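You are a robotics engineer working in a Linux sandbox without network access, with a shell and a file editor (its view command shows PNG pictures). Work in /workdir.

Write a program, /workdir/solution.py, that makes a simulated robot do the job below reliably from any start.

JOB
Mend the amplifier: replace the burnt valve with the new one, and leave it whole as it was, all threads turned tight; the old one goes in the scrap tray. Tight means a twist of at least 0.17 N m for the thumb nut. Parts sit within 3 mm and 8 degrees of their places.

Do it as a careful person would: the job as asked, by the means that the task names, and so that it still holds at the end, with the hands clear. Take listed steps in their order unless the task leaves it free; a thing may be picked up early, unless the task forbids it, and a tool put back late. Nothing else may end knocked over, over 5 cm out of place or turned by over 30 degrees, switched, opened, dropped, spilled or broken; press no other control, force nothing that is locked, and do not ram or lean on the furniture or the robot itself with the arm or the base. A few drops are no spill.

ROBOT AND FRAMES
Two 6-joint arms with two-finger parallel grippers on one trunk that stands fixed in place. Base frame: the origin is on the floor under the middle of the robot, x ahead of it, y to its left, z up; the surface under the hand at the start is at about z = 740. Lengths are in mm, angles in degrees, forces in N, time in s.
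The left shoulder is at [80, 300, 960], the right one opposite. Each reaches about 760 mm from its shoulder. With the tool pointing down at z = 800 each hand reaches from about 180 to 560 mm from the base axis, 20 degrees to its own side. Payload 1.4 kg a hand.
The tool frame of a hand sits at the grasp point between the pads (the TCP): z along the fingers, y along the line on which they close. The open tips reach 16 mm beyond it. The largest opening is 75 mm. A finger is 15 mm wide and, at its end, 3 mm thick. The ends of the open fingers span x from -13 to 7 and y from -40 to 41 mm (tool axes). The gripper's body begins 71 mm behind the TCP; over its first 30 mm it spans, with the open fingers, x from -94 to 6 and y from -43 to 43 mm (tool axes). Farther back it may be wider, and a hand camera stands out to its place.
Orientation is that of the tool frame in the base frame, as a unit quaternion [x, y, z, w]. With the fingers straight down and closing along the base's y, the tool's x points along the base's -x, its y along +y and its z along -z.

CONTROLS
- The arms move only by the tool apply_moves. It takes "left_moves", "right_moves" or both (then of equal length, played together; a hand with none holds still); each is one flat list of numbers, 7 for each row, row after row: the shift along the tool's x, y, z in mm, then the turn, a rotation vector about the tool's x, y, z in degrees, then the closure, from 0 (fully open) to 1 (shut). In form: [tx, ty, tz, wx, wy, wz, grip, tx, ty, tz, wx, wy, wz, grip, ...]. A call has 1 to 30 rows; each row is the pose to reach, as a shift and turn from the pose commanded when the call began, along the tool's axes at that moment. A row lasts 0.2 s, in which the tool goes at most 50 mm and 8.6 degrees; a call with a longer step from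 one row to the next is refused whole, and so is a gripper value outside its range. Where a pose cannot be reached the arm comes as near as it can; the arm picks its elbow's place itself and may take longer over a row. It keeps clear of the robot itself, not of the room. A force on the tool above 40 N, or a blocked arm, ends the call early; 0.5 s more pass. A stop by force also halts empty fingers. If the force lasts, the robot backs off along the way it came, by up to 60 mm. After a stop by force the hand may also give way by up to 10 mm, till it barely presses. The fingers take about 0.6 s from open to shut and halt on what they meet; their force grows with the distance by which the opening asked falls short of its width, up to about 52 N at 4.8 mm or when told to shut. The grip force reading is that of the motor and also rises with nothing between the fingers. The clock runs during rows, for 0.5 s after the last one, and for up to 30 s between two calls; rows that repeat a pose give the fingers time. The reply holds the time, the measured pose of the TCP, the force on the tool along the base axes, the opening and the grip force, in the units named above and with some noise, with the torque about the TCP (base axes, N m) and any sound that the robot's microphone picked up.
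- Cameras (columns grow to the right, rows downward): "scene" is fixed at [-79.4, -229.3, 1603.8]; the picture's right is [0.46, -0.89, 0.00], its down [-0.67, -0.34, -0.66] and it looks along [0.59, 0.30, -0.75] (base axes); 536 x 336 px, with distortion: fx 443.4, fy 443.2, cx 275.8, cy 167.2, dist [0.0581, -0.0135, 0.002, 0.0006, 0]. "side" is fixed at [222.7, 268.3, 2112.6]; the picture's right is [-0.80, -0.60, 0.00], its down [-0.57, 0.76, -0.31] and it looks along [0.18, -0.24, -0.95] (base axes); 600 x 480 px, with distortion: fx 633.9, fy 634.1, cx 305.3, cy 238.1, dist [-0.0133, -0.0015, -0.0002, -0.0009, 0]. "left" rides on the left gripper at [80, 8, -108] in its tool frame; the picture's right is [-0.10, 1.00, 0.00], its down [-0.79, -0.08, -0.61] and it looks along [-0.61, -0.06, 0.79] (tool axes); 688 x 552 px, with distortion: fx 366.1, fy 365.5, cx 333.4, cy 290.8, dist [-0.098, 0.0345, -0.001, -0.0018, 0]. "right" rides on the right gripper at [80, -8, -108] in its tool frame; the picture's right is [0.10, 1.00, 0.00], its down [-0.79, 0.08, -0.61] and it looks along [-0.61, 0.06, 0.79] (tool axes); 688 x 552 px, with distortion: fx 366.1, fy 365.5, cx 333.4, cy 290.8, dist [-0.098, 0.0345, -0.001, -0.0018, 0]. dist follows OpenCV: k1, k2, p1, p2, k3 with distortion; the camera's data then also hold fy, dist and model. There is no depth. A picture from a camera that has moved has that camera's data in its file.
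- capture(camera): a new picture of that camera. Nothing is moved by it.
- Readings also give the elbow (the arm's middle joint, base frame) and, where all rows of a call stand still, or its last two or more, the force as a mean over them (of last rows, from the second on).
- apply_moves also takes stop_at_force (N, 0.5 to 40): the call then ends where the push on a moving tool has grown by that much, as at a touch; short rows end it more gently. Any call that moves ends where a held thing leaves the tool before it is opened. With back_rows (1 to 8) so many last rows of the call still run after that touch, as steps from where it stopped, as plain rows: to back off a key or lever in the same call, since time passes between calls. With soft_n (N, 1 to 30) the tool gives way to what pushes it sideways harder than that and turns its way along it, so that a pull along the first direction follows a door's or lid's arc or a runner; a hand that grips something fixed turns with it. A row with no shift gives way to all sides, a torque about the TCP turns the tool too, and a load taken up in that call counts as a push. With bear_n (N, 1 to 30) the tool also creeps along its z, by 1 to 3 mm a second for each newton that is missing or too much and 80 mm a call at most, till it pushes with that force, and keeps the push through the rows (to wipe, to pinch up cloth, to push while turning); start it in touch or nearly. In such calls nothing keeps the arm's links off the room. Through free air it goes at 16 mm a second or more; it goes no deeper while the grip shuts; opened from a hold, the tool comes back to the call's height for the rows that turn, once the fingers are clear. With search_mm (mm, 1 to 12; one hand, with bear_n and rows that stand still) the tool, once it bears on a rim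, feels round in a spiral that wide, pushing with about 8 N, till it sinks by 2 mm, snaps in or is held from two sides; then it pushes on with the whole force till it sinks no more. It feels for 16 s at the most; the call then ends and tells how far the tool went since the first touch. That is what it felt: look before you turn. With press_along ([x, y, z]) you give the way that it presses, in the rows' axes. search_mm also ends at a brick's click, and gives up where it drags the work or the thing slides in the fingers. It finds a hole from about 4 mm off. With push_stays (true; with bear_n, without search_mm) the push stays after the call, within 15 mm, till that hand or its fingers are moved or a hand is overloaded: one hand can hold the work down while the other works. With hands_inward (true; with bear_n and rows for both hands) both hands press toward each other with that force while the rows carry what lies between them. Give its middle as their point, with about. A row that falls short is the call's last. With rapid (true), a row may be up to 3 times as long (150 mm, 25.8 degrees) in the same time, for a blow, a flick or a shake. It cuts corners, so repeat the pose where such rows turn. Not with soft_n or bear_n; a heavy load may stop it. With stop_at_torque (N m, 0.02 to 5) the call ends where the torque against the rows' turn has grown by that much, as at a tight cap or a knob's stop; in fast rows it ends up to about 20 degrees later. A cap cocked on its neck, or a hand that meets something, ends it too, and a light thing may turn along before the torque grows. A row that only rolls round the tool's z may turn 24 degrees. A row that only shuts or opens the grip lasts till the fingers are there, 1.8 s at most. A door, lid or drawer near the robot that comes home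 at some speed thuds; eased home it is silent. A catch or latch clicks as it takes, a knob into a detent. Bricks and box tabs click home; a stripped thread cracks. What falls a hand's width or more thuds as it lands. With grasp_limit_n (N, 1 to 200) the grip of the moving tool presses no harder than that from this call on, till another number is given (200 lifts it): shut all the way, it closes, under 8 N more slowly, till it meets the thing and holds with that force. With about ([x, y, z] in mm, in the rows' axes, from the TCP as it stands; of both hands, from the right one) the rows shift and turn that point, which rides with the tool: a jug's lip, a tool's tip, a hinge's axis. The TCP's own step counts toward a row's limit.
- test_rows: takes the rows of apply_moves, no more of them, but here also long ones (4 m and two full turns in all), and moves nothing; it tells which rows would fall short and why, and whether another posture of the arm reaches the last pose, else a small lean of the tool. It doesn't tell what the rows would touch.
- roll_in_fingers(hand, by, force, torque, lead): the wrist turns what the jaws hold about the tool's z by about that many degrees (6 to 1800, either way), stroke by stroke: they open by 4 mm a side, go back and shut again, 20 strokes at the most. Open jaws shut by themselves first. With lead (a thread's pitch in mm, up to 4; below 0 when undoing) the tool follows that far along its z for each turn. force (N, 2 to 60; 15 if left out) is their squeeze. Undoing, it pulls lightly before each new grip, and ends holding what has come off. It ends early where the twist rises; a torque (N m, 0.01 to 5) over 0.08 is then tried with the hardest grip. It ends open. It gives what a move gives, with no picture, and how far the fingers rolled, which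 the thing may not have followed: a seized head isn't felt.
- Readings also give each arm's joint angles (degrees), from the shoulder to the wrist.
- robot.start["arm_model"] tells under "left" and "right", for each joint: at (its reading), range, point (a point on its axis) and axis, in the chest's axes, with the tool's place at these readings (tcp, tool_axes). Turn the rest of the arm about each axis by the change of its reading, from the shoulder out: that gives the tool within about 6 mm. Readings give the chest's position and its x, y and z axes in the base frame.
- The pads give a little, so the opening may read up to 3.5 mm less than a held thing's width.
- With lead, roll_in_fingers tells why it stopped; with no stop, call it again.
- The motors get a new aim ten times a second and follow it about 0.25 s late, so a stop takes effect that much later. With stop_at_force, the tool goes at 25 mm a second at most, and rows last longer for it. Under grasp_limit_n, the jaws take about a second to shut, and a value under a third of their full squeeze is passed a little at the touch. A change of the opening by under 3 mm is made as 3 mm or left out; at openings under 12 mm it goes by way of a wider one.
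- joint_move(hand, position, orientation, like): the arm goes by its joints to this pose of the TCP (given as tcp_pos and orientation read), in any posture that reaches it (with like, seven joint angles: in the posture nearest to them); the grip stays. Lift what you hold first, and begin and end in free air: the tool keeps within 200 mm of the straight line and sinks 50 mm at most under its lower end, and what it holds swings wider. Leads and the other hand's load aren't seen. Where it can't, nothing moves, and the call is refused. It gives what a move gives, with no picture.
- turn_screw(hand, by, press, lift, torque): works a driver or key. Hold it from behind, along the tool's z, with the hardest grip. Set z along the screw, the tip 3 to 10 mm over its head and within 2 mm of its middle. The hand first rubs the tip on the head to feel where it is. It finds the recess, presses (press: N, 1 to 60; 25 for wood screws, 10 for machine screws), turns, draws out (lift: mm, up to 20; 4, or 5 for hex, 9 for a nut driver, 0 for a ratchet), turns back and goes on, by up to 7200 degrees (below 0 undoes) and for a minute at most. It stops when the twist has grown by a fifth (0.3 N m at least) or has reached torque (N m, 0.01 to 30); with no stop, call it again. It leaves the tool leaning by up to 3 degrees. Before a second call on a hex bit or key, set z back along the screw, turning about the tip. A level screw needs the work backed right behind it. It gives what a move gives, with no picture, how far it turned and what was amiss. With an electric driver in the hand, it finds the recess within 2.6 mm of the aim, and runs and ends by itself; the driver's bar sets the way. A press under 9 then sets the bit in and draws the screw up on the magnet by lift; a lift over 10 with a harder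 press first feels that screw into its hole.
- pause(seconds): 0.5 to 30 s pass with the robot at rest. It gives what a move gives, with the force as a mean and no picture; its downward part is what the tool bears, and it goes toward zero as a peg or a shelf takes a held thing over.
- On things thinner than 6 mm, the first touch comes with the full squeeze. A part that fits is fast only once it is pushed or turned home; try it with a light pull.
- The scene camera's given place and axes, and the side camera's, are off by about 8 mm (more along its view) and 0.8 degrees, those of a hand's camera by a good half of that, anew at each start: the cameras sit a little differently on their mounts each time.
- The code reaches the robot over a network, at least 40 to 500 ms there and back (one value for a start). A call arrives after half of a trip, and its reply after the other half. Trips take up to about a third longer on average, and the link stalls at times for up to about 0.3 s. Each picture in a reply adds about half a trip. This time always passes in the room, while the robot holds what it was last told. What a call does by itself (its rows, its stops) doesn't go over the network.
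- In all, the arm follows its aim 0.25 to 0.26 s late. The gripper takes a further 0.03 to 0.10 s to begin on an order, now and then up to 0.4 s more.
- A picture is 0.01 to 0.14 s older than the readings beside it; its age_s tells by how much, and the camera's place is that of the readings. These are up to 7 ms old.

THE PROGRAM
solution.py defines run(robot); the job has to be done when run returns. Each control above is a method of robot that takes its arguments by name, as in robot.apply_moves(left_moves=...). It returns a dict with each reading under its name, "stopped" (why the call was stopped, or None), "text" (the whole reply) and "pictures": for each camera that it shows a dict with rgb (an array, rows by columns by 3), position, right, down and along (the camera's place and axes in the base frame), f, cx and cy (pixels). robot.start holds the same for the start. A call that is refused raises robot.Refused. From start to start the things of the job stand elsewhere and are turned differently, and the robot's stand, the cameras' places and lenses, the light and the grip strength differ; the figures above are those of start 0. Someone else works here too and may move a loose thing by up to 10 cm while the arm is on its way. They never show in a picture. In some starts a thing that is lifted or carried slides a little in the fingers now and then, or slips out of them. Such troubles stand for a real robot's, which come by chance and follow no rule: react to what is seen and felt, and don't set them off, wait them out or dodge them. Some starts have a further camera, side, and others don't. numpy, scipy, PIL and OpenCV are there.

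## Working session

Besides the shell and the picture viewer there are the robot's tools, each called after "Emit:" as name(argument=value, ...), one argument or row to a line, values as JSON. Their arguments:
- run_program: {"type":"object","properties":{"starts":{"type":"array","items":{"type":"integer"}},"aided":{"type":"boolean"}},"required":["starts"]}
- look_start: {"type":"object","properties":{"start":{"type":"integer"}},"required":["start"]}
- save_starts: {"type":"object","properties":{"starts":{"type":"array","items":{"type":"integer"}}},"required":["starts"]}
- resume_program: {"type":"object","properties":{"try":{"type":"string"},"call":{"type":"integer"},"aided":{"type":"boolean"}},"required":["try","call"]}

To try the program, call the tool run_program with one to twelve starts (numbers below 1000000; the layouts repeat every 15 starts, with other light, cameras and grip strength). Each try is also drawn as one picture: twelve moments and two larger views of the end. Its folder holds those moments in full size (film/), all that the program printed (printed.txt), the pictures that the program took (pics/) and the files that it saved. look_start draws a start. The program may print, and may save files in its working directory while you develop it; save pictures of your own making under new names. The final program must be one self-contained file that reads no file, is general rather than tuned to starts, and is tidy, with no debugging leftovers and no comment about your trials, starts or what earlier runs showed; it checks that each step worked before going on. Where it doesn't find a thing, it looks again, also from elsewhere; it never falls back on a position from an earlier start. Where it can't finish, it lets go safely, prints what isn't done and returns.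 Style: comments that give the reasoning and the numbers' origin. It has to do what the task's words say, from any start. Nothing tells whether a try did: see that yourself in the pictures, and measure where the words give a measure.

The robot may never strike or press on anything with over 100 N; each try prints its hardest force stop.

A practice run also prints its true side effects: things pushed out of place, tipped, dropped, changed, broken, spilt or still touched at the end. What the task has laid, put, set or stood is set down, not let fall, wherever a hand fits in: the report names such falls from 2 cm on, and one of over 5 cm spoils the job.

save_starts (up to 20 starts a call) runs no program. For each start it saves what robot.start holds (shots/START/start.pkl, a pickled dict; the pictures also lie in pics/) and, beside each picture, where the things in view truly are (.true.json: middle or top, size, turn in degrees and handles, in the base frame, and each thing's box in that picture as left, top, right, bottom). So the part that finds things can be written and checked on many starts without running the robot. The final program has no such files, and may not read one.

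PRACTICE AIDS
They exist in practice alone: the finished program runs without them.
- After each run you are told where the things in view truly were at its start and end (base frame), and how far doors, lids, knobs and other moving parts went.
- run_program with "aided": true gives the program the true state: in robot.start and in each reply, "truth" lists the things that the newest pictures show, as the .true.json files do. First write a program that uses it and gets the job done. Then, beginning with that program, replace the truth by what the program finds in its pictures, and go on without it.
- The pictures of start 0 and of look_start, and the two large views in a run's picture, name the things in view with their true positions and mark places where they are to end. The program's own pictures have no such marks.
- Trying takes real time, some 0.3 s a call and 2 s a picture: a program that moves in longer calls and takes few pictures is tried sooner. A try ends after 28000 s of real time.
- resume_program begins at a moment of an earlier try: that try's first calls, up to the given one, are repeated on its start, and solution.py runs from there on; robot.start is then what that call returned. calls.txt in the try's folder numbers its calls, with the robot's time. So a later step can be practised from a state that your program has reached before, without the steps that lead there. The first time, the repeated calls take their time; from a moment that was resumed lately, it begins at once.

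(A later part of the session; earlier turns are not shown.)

Emit:
run_program(
  starts=[15,16,18,19,22,26],
  aided=true,
)

```text
start 15: the program ran to its end; ended at 1446 s after 594 calls; force stops 0; side effects: none; picture: runs/036_start15/film.png
truly, at the start (base frame, mm): valve cage middle [425.0, -170.0, 860.0], turned -135.0 degrees; preamp valve middle [467.0, -128.0, 821.0], turned -135.0 degrees; new valve middle [414.0, -79.0, 755.0], turned 144.0 degrees; rectifier valve middle [383.0, -213.0, 826.0], turned -135.0 degrees; thumb nut middle [496.0, -99.0, 897.0], turned -135.0 degrees; thumb nut middle [354.0, -242.0, 897.0], turned -135.0 degrees; burnt valve middle [425.0, -170.0, 831.0], turned -135.0 degrees; amp scrap top [660.0, -9.0, 744.0], turned 168.0 degrees; amplifier chassis middle [448.0, -193.0, 822.0], turned -135.0 degrees; amplifier tone knob middle [352.0, -180.0, 775.0], turned to -135.0 degrees (shut -135.0, open 135.0); red bar magnet middle [319.0, -401.0, 752.0], turned -135.0 degrees; brass base plate middle [270.0, -352.0, 760.0], turned -135.0 degrees; amplifier volume knob middle [386.0, -146.0, 775.0], turned to -135.0 degrees (shut -135.0, open 135.0); blue bar magnet middle [349.0, -431.0, 752.0], turned -135.0 degrees; bass pickup cover middle [395.0, -482.0, 750.0], turned -135.0 degrees; cream bobbin middle [163.0, -441.0, 746.0], turned -135.0 degrees
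truly, at the end (base frame, mm): valve cage middle [424.0, -170.0, 860.0], turned -135.0 degrees; preamp valve middle [467.0, -128.0, 821.0], turned -135.0 degrees; new valve middle [425.0, -170.0, 831.0], turned -138.0 degrees; rectifier valve middle [383.0, -213.0, 826.0], turned -135.0 degrees; thumb nut middle [496.0, -99.0, 897.0], turned -169.0 degrees; thumb nut middle [354.0, -242.0, 897.0], turned -99.0 degrees; burnt valve middle [659.0, -6.0, 759.0], turned 159.0 degrees; amp scrap top [660.0, -9.0, 744.0], turned 168.0 degrees; brass base plate middle [270.0, -352.0, 760.0], turned -135.0 degrees; amplifier tone knob middle [352.0, -180.0, 775.0], turned to -135.0 degrees (shut -135.0, open 135.0); red bar magnet middle [319.0, -401.0, 752.0], turned -135.0 degrees; blue bar magnet middle [349.0, -431.0, 752.0], turned -135.0 degrees; amplifier volume knob middle [386.0, -146.0, 775.0], turned to -135.0 degrees (shut -135.0, open 135.0); amplifier chassis middle [448.0, -193.0, 822.0], turned -135.0 degrees; cream bobbin middle [163.0, -441.0, 746.0], turned -135.0 degrees; bass pickup cover middle [395.0, -482.0, 750.0], turned -135.0 degrees
truly, parts that move: amplifier tone knob turns from -135 (shut) to 135 (open) degrees: -135 at the start, -135 to -135 on the way, -135 at the end; amplifier volume knob turns from -135 (shut) to 135 (open) degrees: -135 at the start, -135 to -135 on the way, -135 at the end
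a nut is tight at 0.29 N m
a nut is tight at 0.42 N m
The amplifier is mended.

start 16: the program ran to its end; ended at 1564 s after 629 calls; force stops 0; side effects: none; picture: runs/036_start16/film.png
truly, at the start (base frame, mm): valve cage middle [425.0, -170.0, 860.0], turned -135.0 degrees; preamp valve middle [467.0, -128.0, 821.0], turned -135.0 degrees; new valve middle [393.0, -86.0, 755.0], turned 156.0 degrees; rectifier valve middle [383.0, -213.0, 826.0], turned -135.0 degrees; thumb nut middle [496.0, -99.0, 897.0], turned -135.0 degrees; thumb nut middle [354.0, -242.0, 897.0], turned -135.0 degrees; burnt valve middle [425.0, -170.0, 831.0], turned -135.0 degrees; amp scrap top [657.0, -69.0, 744.0], turned -112.0 degrees; amplifier chassis middle [448.0, -193.0, 822.0], turned -135.0 degrees; amplifier tone knob middle [352.0, -180.0, 775.0], turned to -135.0 degrees (shut -135.0, open 135.0); red bar magnet middle [319.0, -401.0, 752.0], turned -135.0 degrees; brass base plate middle [270.0, -352.0, 760.0], turned -135.0 degrees; amplifier volume knob middle [386.0, -146.0, 775.0], turned to -135.0 degrees (shut -135.0, open 135.0); blue bar magnet middle [349.0, -431.0, 752.0], turned -135.0 degrees; bass pickup cover middle [395.0, -482.0, 750.0], turned -135.0 degrees; cream bobbin middle [163.0, -441.0, 746.0], turned -135.0 degrees
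truly, at the end (base frame, mm): valve cage middle [424.0, -170.0, 860.0], turned -135.0 degrees; preamp valve middle [467.0, -128.0, 821.0], turned -135.0 degrees; new valve middle [425.0, -170.0, 831.0], turned -133.0 degrees; rectifier valve middle [383.0, -213.0, 826.0], turned -135.0 degrees; thumb nut middle [496.0, -99.0, 897.0], turned 180.0 degrees; thumb nut middle [354.0, -242.0, 897.0], turned -99.0 degrees; burnt valve middle [677.0, -53.0, 759.0], turned 62.0 degrees; amp scrap top [657.0, -69.0, 744.0], turned -112.0 degrees; brass base plate middle [270.0, -352.0, 760.0], turned -135.0 degrees; amplifier tone knob middle [352.0, -180.0, 775.0], turned to -135.0 degrees (shut -135.0, open 135.0); red bar magnet middle [319.0, -401.0, 752.0], turned -135.0 degrees; blue bar magnet middle [349.0, -431.0, 752.0], turned -135.0 degrees; amplifier volume knob middle [386.0, -146.0, 775.0], turned to -135.0 degrees (shut -135.0, open 135.0); amplifier chassis middle [448.0, -193.0, 822.0], turned -135.0 degrees; cream bobbin middle [163.0, -441.0, 746.0], turned -135.0 degrees; bass pickup cover middle [395.0, -482.0, 750.0], turned -135.0 degrees
truly, parts that move: amplifier tone knob turns from -135 (shut) to 135 (open) degrees: -135 at the start, -135 to -135 on the way, -135 at the end; amplifier volume knob turns from -135 (shut) to 135 (open) degrees: -135 at the start, -135 to -135 on the way, -135 at the end
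a nut is tight at 0.39 N m
a nut is tight at 0.28 N m
The amplifier is mended.

start 18: the program ran to its end; ended at 1589 s after 605 calls; force stops 0; side effects: none; picture: runs/036_start18/film.png
truly, at the start (base frame, mm): valve cage middle [471.0, 130.0, 860.0], turned -90.0 degrees; preamp valve middle [471.0, 190.0, 821.0], turned -90.0 degrees; new valve middle [363.0, 336.0, 755.0], turned -65.0 degrees; rectifier valve middle [471.0, 70.0, 826.0], turned -90.0 degrees; thumb nut middle [471.0, 231.0, 897.0], turned -90.0 degrees; thumb nut middle [471.0, 29.0, 897.0], turned -90.0 degrees; burnt valve middle [471.0, 130.0, 831.0], turned -90.0 degrees; amp scrap top [587.0, 348.0, 744.0], turned -104.0 degrees; cream bobbin middle [477.0, -246.0, 746.0], turned -90.0 degrees; black bobbin middle [477.0, -364.0, 746.0], turned -90.0 degrees; amplifier volume knob middle [426.0, 120.0, 775.0], turned to -135.0 degrees (shut -135.0, open 135.0); amplifier chassis middle [503.0, 130.0, 822.0], turned -90.0 degrees; scrap tray middle [587.0, 348.0, 753.0], turned -104.0 degrees; brass base plate middle [490.0, -108.0, 760.0], turned -90.0 degrees; amplifier tone knob middle [426.0, 72.0, 775.0], turned to -135.0 degrees (shut -135.0, open 135.0); red bar magnet middle [559.0, -108.0, 752.0], turned -90.0 degrees
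truly, at the end (base frame, mm): valve cage middle [470.0, 130.0, 860.0], turned -90.0 degrees; preamp valve middle [471.0, 190.0, 821.0], turned -90.0 degrees; new valve middle [471.0, 130.0, 831.0], turned -89.0 degrees; rectifier valve middle [471.0, 70.0, 826.0], turned -90.0 degrees; thumb nut middle [471.0, 231.0, 897.0], turned -47.0 degrees; thumb nut middle [471.0, 29.0, 897.0], turned -152.0 degrees; burnt valve middle [601.0, 339.0, 759.0], turned -95.0 degrees; amp scrap top [587.0, 348.0, 744.0], turned -104.0 degrees; cream bobbin middle [477.0, -246.0, 746.0], turned -90.0 degrees; black bobbin middle [477.0, -364.0, 746.0], turned -90.0 degrees; brass base plate middle [490.0, -108.0, 760.0], turned -90.0 degrees; amplifier volume knob middle [426.0, 120.0, 775.0], turned to -135.0 degrees (shut -135.0, open 135.0); red bar magnet middle [559.0, -108.0, 752.0], turned -90.0 degrees; amplifier tone knob middle [426.0, 72.0, 775.0], turned to -135.0 degrees (shut -135.0, open 135.0); amplifier chassis middle [503.0, 130.0, 822.0], turned -90.0 degrees; blue bar magnet middle [601.0, -108.0, 752.0], turned -90.0 degrees
truly, parts that move: amplifier volume knob turns from -135 (shut) to 135 (open) degrees: -135 at the start, -135 to -135 on the way, -135 at the end; amplifier tone knob turns from -135 (shut) to 135 (open) degrees: -135 at the start, -135 to -135 on the way, -135 at the end
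a nut is tight at 0.38 N m
a nut is tight at 0.39 N m
The amplifier is mended.

start 19: the program ran to its end; ended at 782 s after 331 calls; force stops 1, the hardest at 40 N; side effects: amp cage is still touched; picture: runs/036_start19/film.png
truly, at the start (base frame, mm): valve cage middle [471.0, 230.0, 860.0], turned -90.0 degrees; preamp valve middle [471.0, 290.0, 821.0], turned -90.0 degrees; new valve middle [394.0, 358.0, 755.0], turned 175.0 degrees; rectifier valve middle [471.0, 170.0, 826.0], turned -90.0 degrees; thumb nut middle [471.0, 331.0, 897.0], turned -90.0 degrees; thumb nut middle [471.0, 129.0, 897.0], turned -90.0 degrees; burnt valve middle [471.0, 230.0, 831.0], turned -90.0 degrees; amp scrap top [545.0, 430.0, 744.0], turned -93.0 degrees; black bobbin middle [477.0, -264.0, 746.0], turned -90.0 degrees; cream bobbin middle [477.0, -146.0, 746.0], turned -90.0 degrees; brass base plate middle [490.0, -8.0, 760.0], turned -90.0 degrees; red bar magnet middle [559.0, -8.0, 752.0], turned -90.0 degrees; blue bar magnet middle [601.0, -8.0, 752.0], turned -90.0 degrees; bass pickup cover middle [670.0, -12.0, 750.0], turned -90.0 degrees; scrap tray middle [545.0, 430.0, 753.0], turned -93.0 degrees; amplifier volume knob middle [426.0, 220.0, 775.0], turned to -135.0 degrees (shut -135.0, open 135.0)
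truly, at the end (base frame, mm): valve cage middle [471.0, 230.0, 860.0], turned -90.0 degrees; preamp valve middle [471.0, 291.0, 821.0], turned -90.0 degrees; new valve middle [450.0, 410.0, 792.0], turned 133.0 degrees; rectifier valve middle [470.0, 171.0, 826.0], turned -90.0 degrees; thumb nut middle [540.0, 326.0, 865.0], turned -176.0 degrees; thumb nut middle [540.0, 142.0, 853.0], turned -74.0 degrees; burnt valve middle [471.0, 231.0, 831.0], turned -90.0 degrees; amp scrap top [545.0, 430.0, 744.0], turned -93.0 degrees; amplifier volume knob middle [425.0, 221.0, 775.0], turned to -135.0 degrees (shut -135.0, open 135.0); amplifier tone knob middle [425.0, 173.0, 775.0], turned to -135.0 degrees (shut -135.0, open 135.0); amplifier chassis middle [503.0, 231.0, 822.0], turned -90.0 degrees; black bobbin middle [477.0, -264.0, 746.0], turned -90.0 degrees; brass base plate middle [490.0, -8.0, 760.0], turned -90.0 degrees; cream bobbin middle [477.0, -146.0, 746.0], turned -90.0 degrees; scrap tray middle [545.0, 430.0, 753.0], turned -93.0 degrees; red bar magnet middle [559.0, -8.0, 752.0], turned -90.0 degrees
truly, parts that move: amplifier volume knob turns from -135 (shut) to 135 (open) degrees: -135 at the start, -135 to -135 on the way, -135 at the end; amplifier tone knob turns from -135 (shut) to 135 (open) degrees: -135 at the start, -135 to -135 on the way, -135 at the end
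taking off the cage: the arm stopped: stopped in row 7 (left hand): the held thing left the tool; the commanded pose is now the measured one
taking off the cage: the cage is nowhere to be seen
taking off the cage: the cage is nowhere to be seen
taking off the cage: the cage is nowhere to be seen
taking off the cage: the cage is nowhere to be seen
taking off the cage: the arm stopped: it found no way there; nothing moved
NOT DONE: taking off the cage; scrapping the burnt valve; fitting the new valve; putting back the cage; screwing on a nut; screwing on a nut; clearing the hand
clearing the hand: the arm stopped: it found no way there; nothing moved
clearing the hand: the arm stopped: it found no way there; nothing moved
clearing the hand: the arm stopped: it found no way there; nothing moved

start 22: the program ran to its end; ended at 866 s after 379 calls; force stops 0; side effects: none; picture: runs/036_start22/film.png
truly, at the start (base frame, mm): valve cage middle [425.0, -170.0, 860.0], turned -135.0 degrees; preamp valve middle [467.0, -128.0, 821.0], turned -135.0 degrees; new valve middle [408.0, -69.0, 755.0], turned -117.0 degrees; rectifier valve middle [383.0, -213.0, 826.0], turned -135.0 degrees; thumb nut middle [496.0, -99.0, 897.0], turned -135.0 degrees; thumb nut middle [354.0, -242.0, 897.0], turned -135.0 degrees; burnt valve middle [425.0, -170.0, 831.0], turned -135.0 degrees; amp scrap top [608.0, 20.0, 744.0], turned 18.0 degrees; amplifier chassis middle [448.0, -193.0, 822.0], turned -135.0 degrees; amplifier tone knob middle [352.0, -180.0, 775.0], turned to -135.0 degrees (shut -135.0, open 135.0); red bar magnet middle [319.0, -401.0, 752.0], turned -135.0 degrees; brass base plate middle [270.0, -352.0, 760.0], turned -135.0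 degrees; amplifier volume knob middle [386.0, -146.0, 775.0], turned to -135.0 degrees (shut -135.0, open 135.0); blue bar magnet middle [349.0, -431.0, 752.0], turned -135.0 degrees; bass pickup cover middle [395.0, -482.0, 750.0], turned -135.0 degrees; cream bobbin middle [163.0, -441.0, 746.0], turned -135.0 degrees
truly, at the end (base frame, mm): valve cage middle [425.0, -170.0, 860.0], turned -135.0 degrees; preamp valve middle [467.0, -127.0, 821.0], turned -135.0 degrees; new valve middle [536.0, -28.0, 792.0], turned 171.0 degrees; rectifier valve middle [382.0, -213.0, 826.0], turned -135.0 degrees; thumb nut middle [511.0, -183.0, 865.0], turned -100.0 degrees; thumb nut middle [538.0, -154.0, 865.0], turned -20.0 degrees; burnt valve middle [424.0, -170.0, 831.0], turned -135.0 degrees; amp scrap top [608.0, 20.0, 744.0], turned 18.0 degrees; brass base plate middle [270.0, -352.0, 760.0], turned -135.0 degrees; amplifier tone knob middle [352.0, -180.0, 775.0], turned to -135.0 degrees (shut -135.0, open 135.0); red bar magnet middle [319.0, -401.0, 752.0], turned -135.0 degrees; blue bar magnet middle [349.0, -431.0, 752.0], turned -135.0 degrees; amplifier volume knob middle [385.0, -146.0, 775.0], turned to -135.0 degrees (shut -135.0, open 135.0); amplifier chassis middle [447.0, -193.0, 822.0], turned -135.0 degrees; cream bobbin middle [163.0, -441.0, 746.0], turned -135.0 degrees; bass pickup cover middle [395.0, -482.0, 750.0], turned -135.0 degrees
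truly, parts that move: amplifier tone knob turns from -135 (shut) to 135 (open) degrees: -135 at the start, -135 to -135 on the way, -135 at the end; amplifier volume knob turns from -135 (shut) to 135 (open) degrees: -135 at the start, -135 to -135 on the way, -135 at the end
taking off the cage: the arm stopped: stopped in row 6 (right hand): the held thing left the tool; the commanded pose is now the measured one
taking off the cage: the cage is nowhere to be seen
taking off the cage: the cage is nowhere to be seen
taking off the cage: the cage is nowhere to be seen
taking off the cage: the cage is nowhere to be seen
taking off the cage: the cage is nowhere to be seen
NOT DONE: taking off the cage; scrapping the burnt valve; fitting the new valve; putting back the cage; screwing on a nut; screwing on a nut; clearing the hand

start 26: the program ran to its end; ended at 1374 s after 733 calls; force stops 0; side effects: none; picture: runs/036_start26/film.png
truly, at the start (base frame, mm): valve cage middle [425.0, -170.0, 860.0], turned -135.0 degrees; preamp valve middle [467.0, -128.0, 821.0], turned -135.0 degrees; new valve middle [537.0, 53.0, 755.0], turned 32.0 degrees; rectifier valve middle [383.0, -213.0, 826.0], turned -135.0 degrees; thumb nut middle [496.0, -99.0, 897.0], turned -135.0 degrees; thumb nut middle [354.0, -242.0, 897.0], turned -135.0 degrees; burnt valve middle [425.0, -170.0, 831.0], turned -135.0 degrees; amp scrap top [684.0, -104.0, 744.0], turned -156.0 degrees; amplifier chassis middle [448.0, -193.0, 822.0], turned -135.0 degrees; amplifier tone knob middle [352.0, -180.0, 775.0], turned to -135.0 degrees (shut -135.0, open 135.0); red bar magnet middle [319.0, -401.0, 752.0], turned -135.0 degrees; amplifier volume knob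 middle [386.0, -146.0, 775.0], turned to -135.0 degrees (shut -135.0, open 135.0); brass base plate middle [270.0, -352.0, 760.0], turned -135.0 degrees; blue bar magnet middle [349.0, -431.0, 752.0], turned -135.0 degrees; bass pickup cover middle [395.0, -482.0, 750.0], turned -135.0 degrees; cream bobbin middle [163.0, -441.0, 746.0], turned -135.0 degrees
truly, at the end (base frame, mm): valve cage middle [424.0, -171.0, 860.0], turned -135.0 degrees; preamp valve middle [467.0, -128.0, 821.0], turned -135.0 degrees; new valve middle [425.0, -170.0, 831.0], turned -132.0 degrees; rectifier valve middle [383.0, -213.0, 826.0], turned -135.0 degrees; thumb nut middle [509.0, -184.0, 865.0], turned -139.0 degrees; thumb nut middle [453.0, -205.0, 805.0], turned 29.0 degrees; burnt valve middle [690.0, -105.0, 759.0], turned 40.0 degrees; amp scrap top [683.0, -104.0, 744.0], turned -156.0 degrees; amplifier volume knob middle [386.0, -146.0, 775.0], turned to -135.0 degrees (shut -135.0, open 135.0); amplifier chassis middle [448.0, -193.0, 822.0], turned -135.0 degrees; amplifier tone knob middle [352.0, -180.0, 775.0], turned to -135.0 degrees (shut -135.0, open 135.0); brass base plate middle [270.0, -352.0, 760.0], turned -135.0 degrees; red bar magnet middle [319.0, -401.0, 752.0], turned -135.0 degrees; blue bar magnet middle [349.0, -431.0, 752.0], turned -135.0 degrees; scrap tray middle [683.0, -104.0, 753.0], turned -156.0 degrees; bass pickup cover middle [395.0, -482.0, 750.0], turned -135.0 degrees
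truly, parts that move: amplifier tone knob turns from -135 (shut) to 135 (open) degrees: -135 at the start, -135 to -135 on the way, -135 at the end; amplifier volume knob turns from -135 (shut) to 135 (open) degrees: -135 at the start, -135 to -135 on the way, -135 at the end
fitting the new valve: the new valve doesn't go in
fitting the new valve: the new valve doesn't go in
screwing on a nut: the arm stopped: stopped in row 5 (right hand): the held thing left the tool; the commanded pose is now the measured one
"solution.py", line 1985, in replace_nut
    self.start_nut(nut, side)
    ~~~~~~~~~~~~~~^^^^^^^^^^^
  File "solution.py", line 1934, in start_nut
    self.pick_nut(nut)
    ~~~~~~~~~~~~~^^^^^
  File "solution.py", line 1913, in pick_nut
    self.locate(nut)
    ~~~~~~~~~~~^^^^^
  File "solution.py", line 1277, in locate
    if (pose := self.spot(view, thing)) is None:
                ~~~~~~~~~^^^^^^^^^^^^^
  File "solution.py", line 1238, in spot
    pose, footprint, height, turns, coloured = SOUGHT[thing.name]
                                               ~~~~~~^^^^^^^^^^^^
KeyError: 'nut'
```

```bash
cd /workdir; ls; ls src dev; wc -l src/*; ls -d tries/* 2>/dev/null | tail -20
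```

```text
build.py
data
dev
off
pics
runs
shots
solution.py
src
start0
v
dev:
004_start0.pkl
004_start2.pkl
004_start3.pkl
__pycache__
ba.py
base.py
bf.py
bg.py
bh.py
bl.py
col.py
ds.py
ed.py
eq.py
err.py
es.py
et.py
ev.py
exp.py
f1.py
g7.py
kin0.py
lay.py
lg.sh
m1.py
m2.py
m3.py
m4.py
m5.py
mc.py
meas.py
model0.py
mont.py
mv.py
old_60.py
ortho.py
p1.py
p2.py
p3.py
p4.py
pic.py
plot.py
poses3.pkl
poses3b.pkl
q1.py
s1.py
s2.py
sol.py
st.py
summ.py
t.py
t1.py
t10.py
t11.py
t12.py
t13.py
t14.py
t2.py
t3.py
t4.py
t5.py
t6.py
t7.py
t8.py
t9.py
track.py
vis.py
wrap.py
zz.py

src:
10_geometry.py
20_vision.py
30_arm.py
40_parts.py
50_job.py
55_valves.py
60_nuts.py
80_steps.py
90_run.py
   175 src/10_geometry.py
   313 src/20_vision.py
   354 src/30_arm.py
   114 src/40_parts.py
   622 src/50_job.py
   258 src/55_valves.py
   229 src/60_nuts.py
    74 src/80_steps.py
    12 src/90_run.py
  2151 total
```

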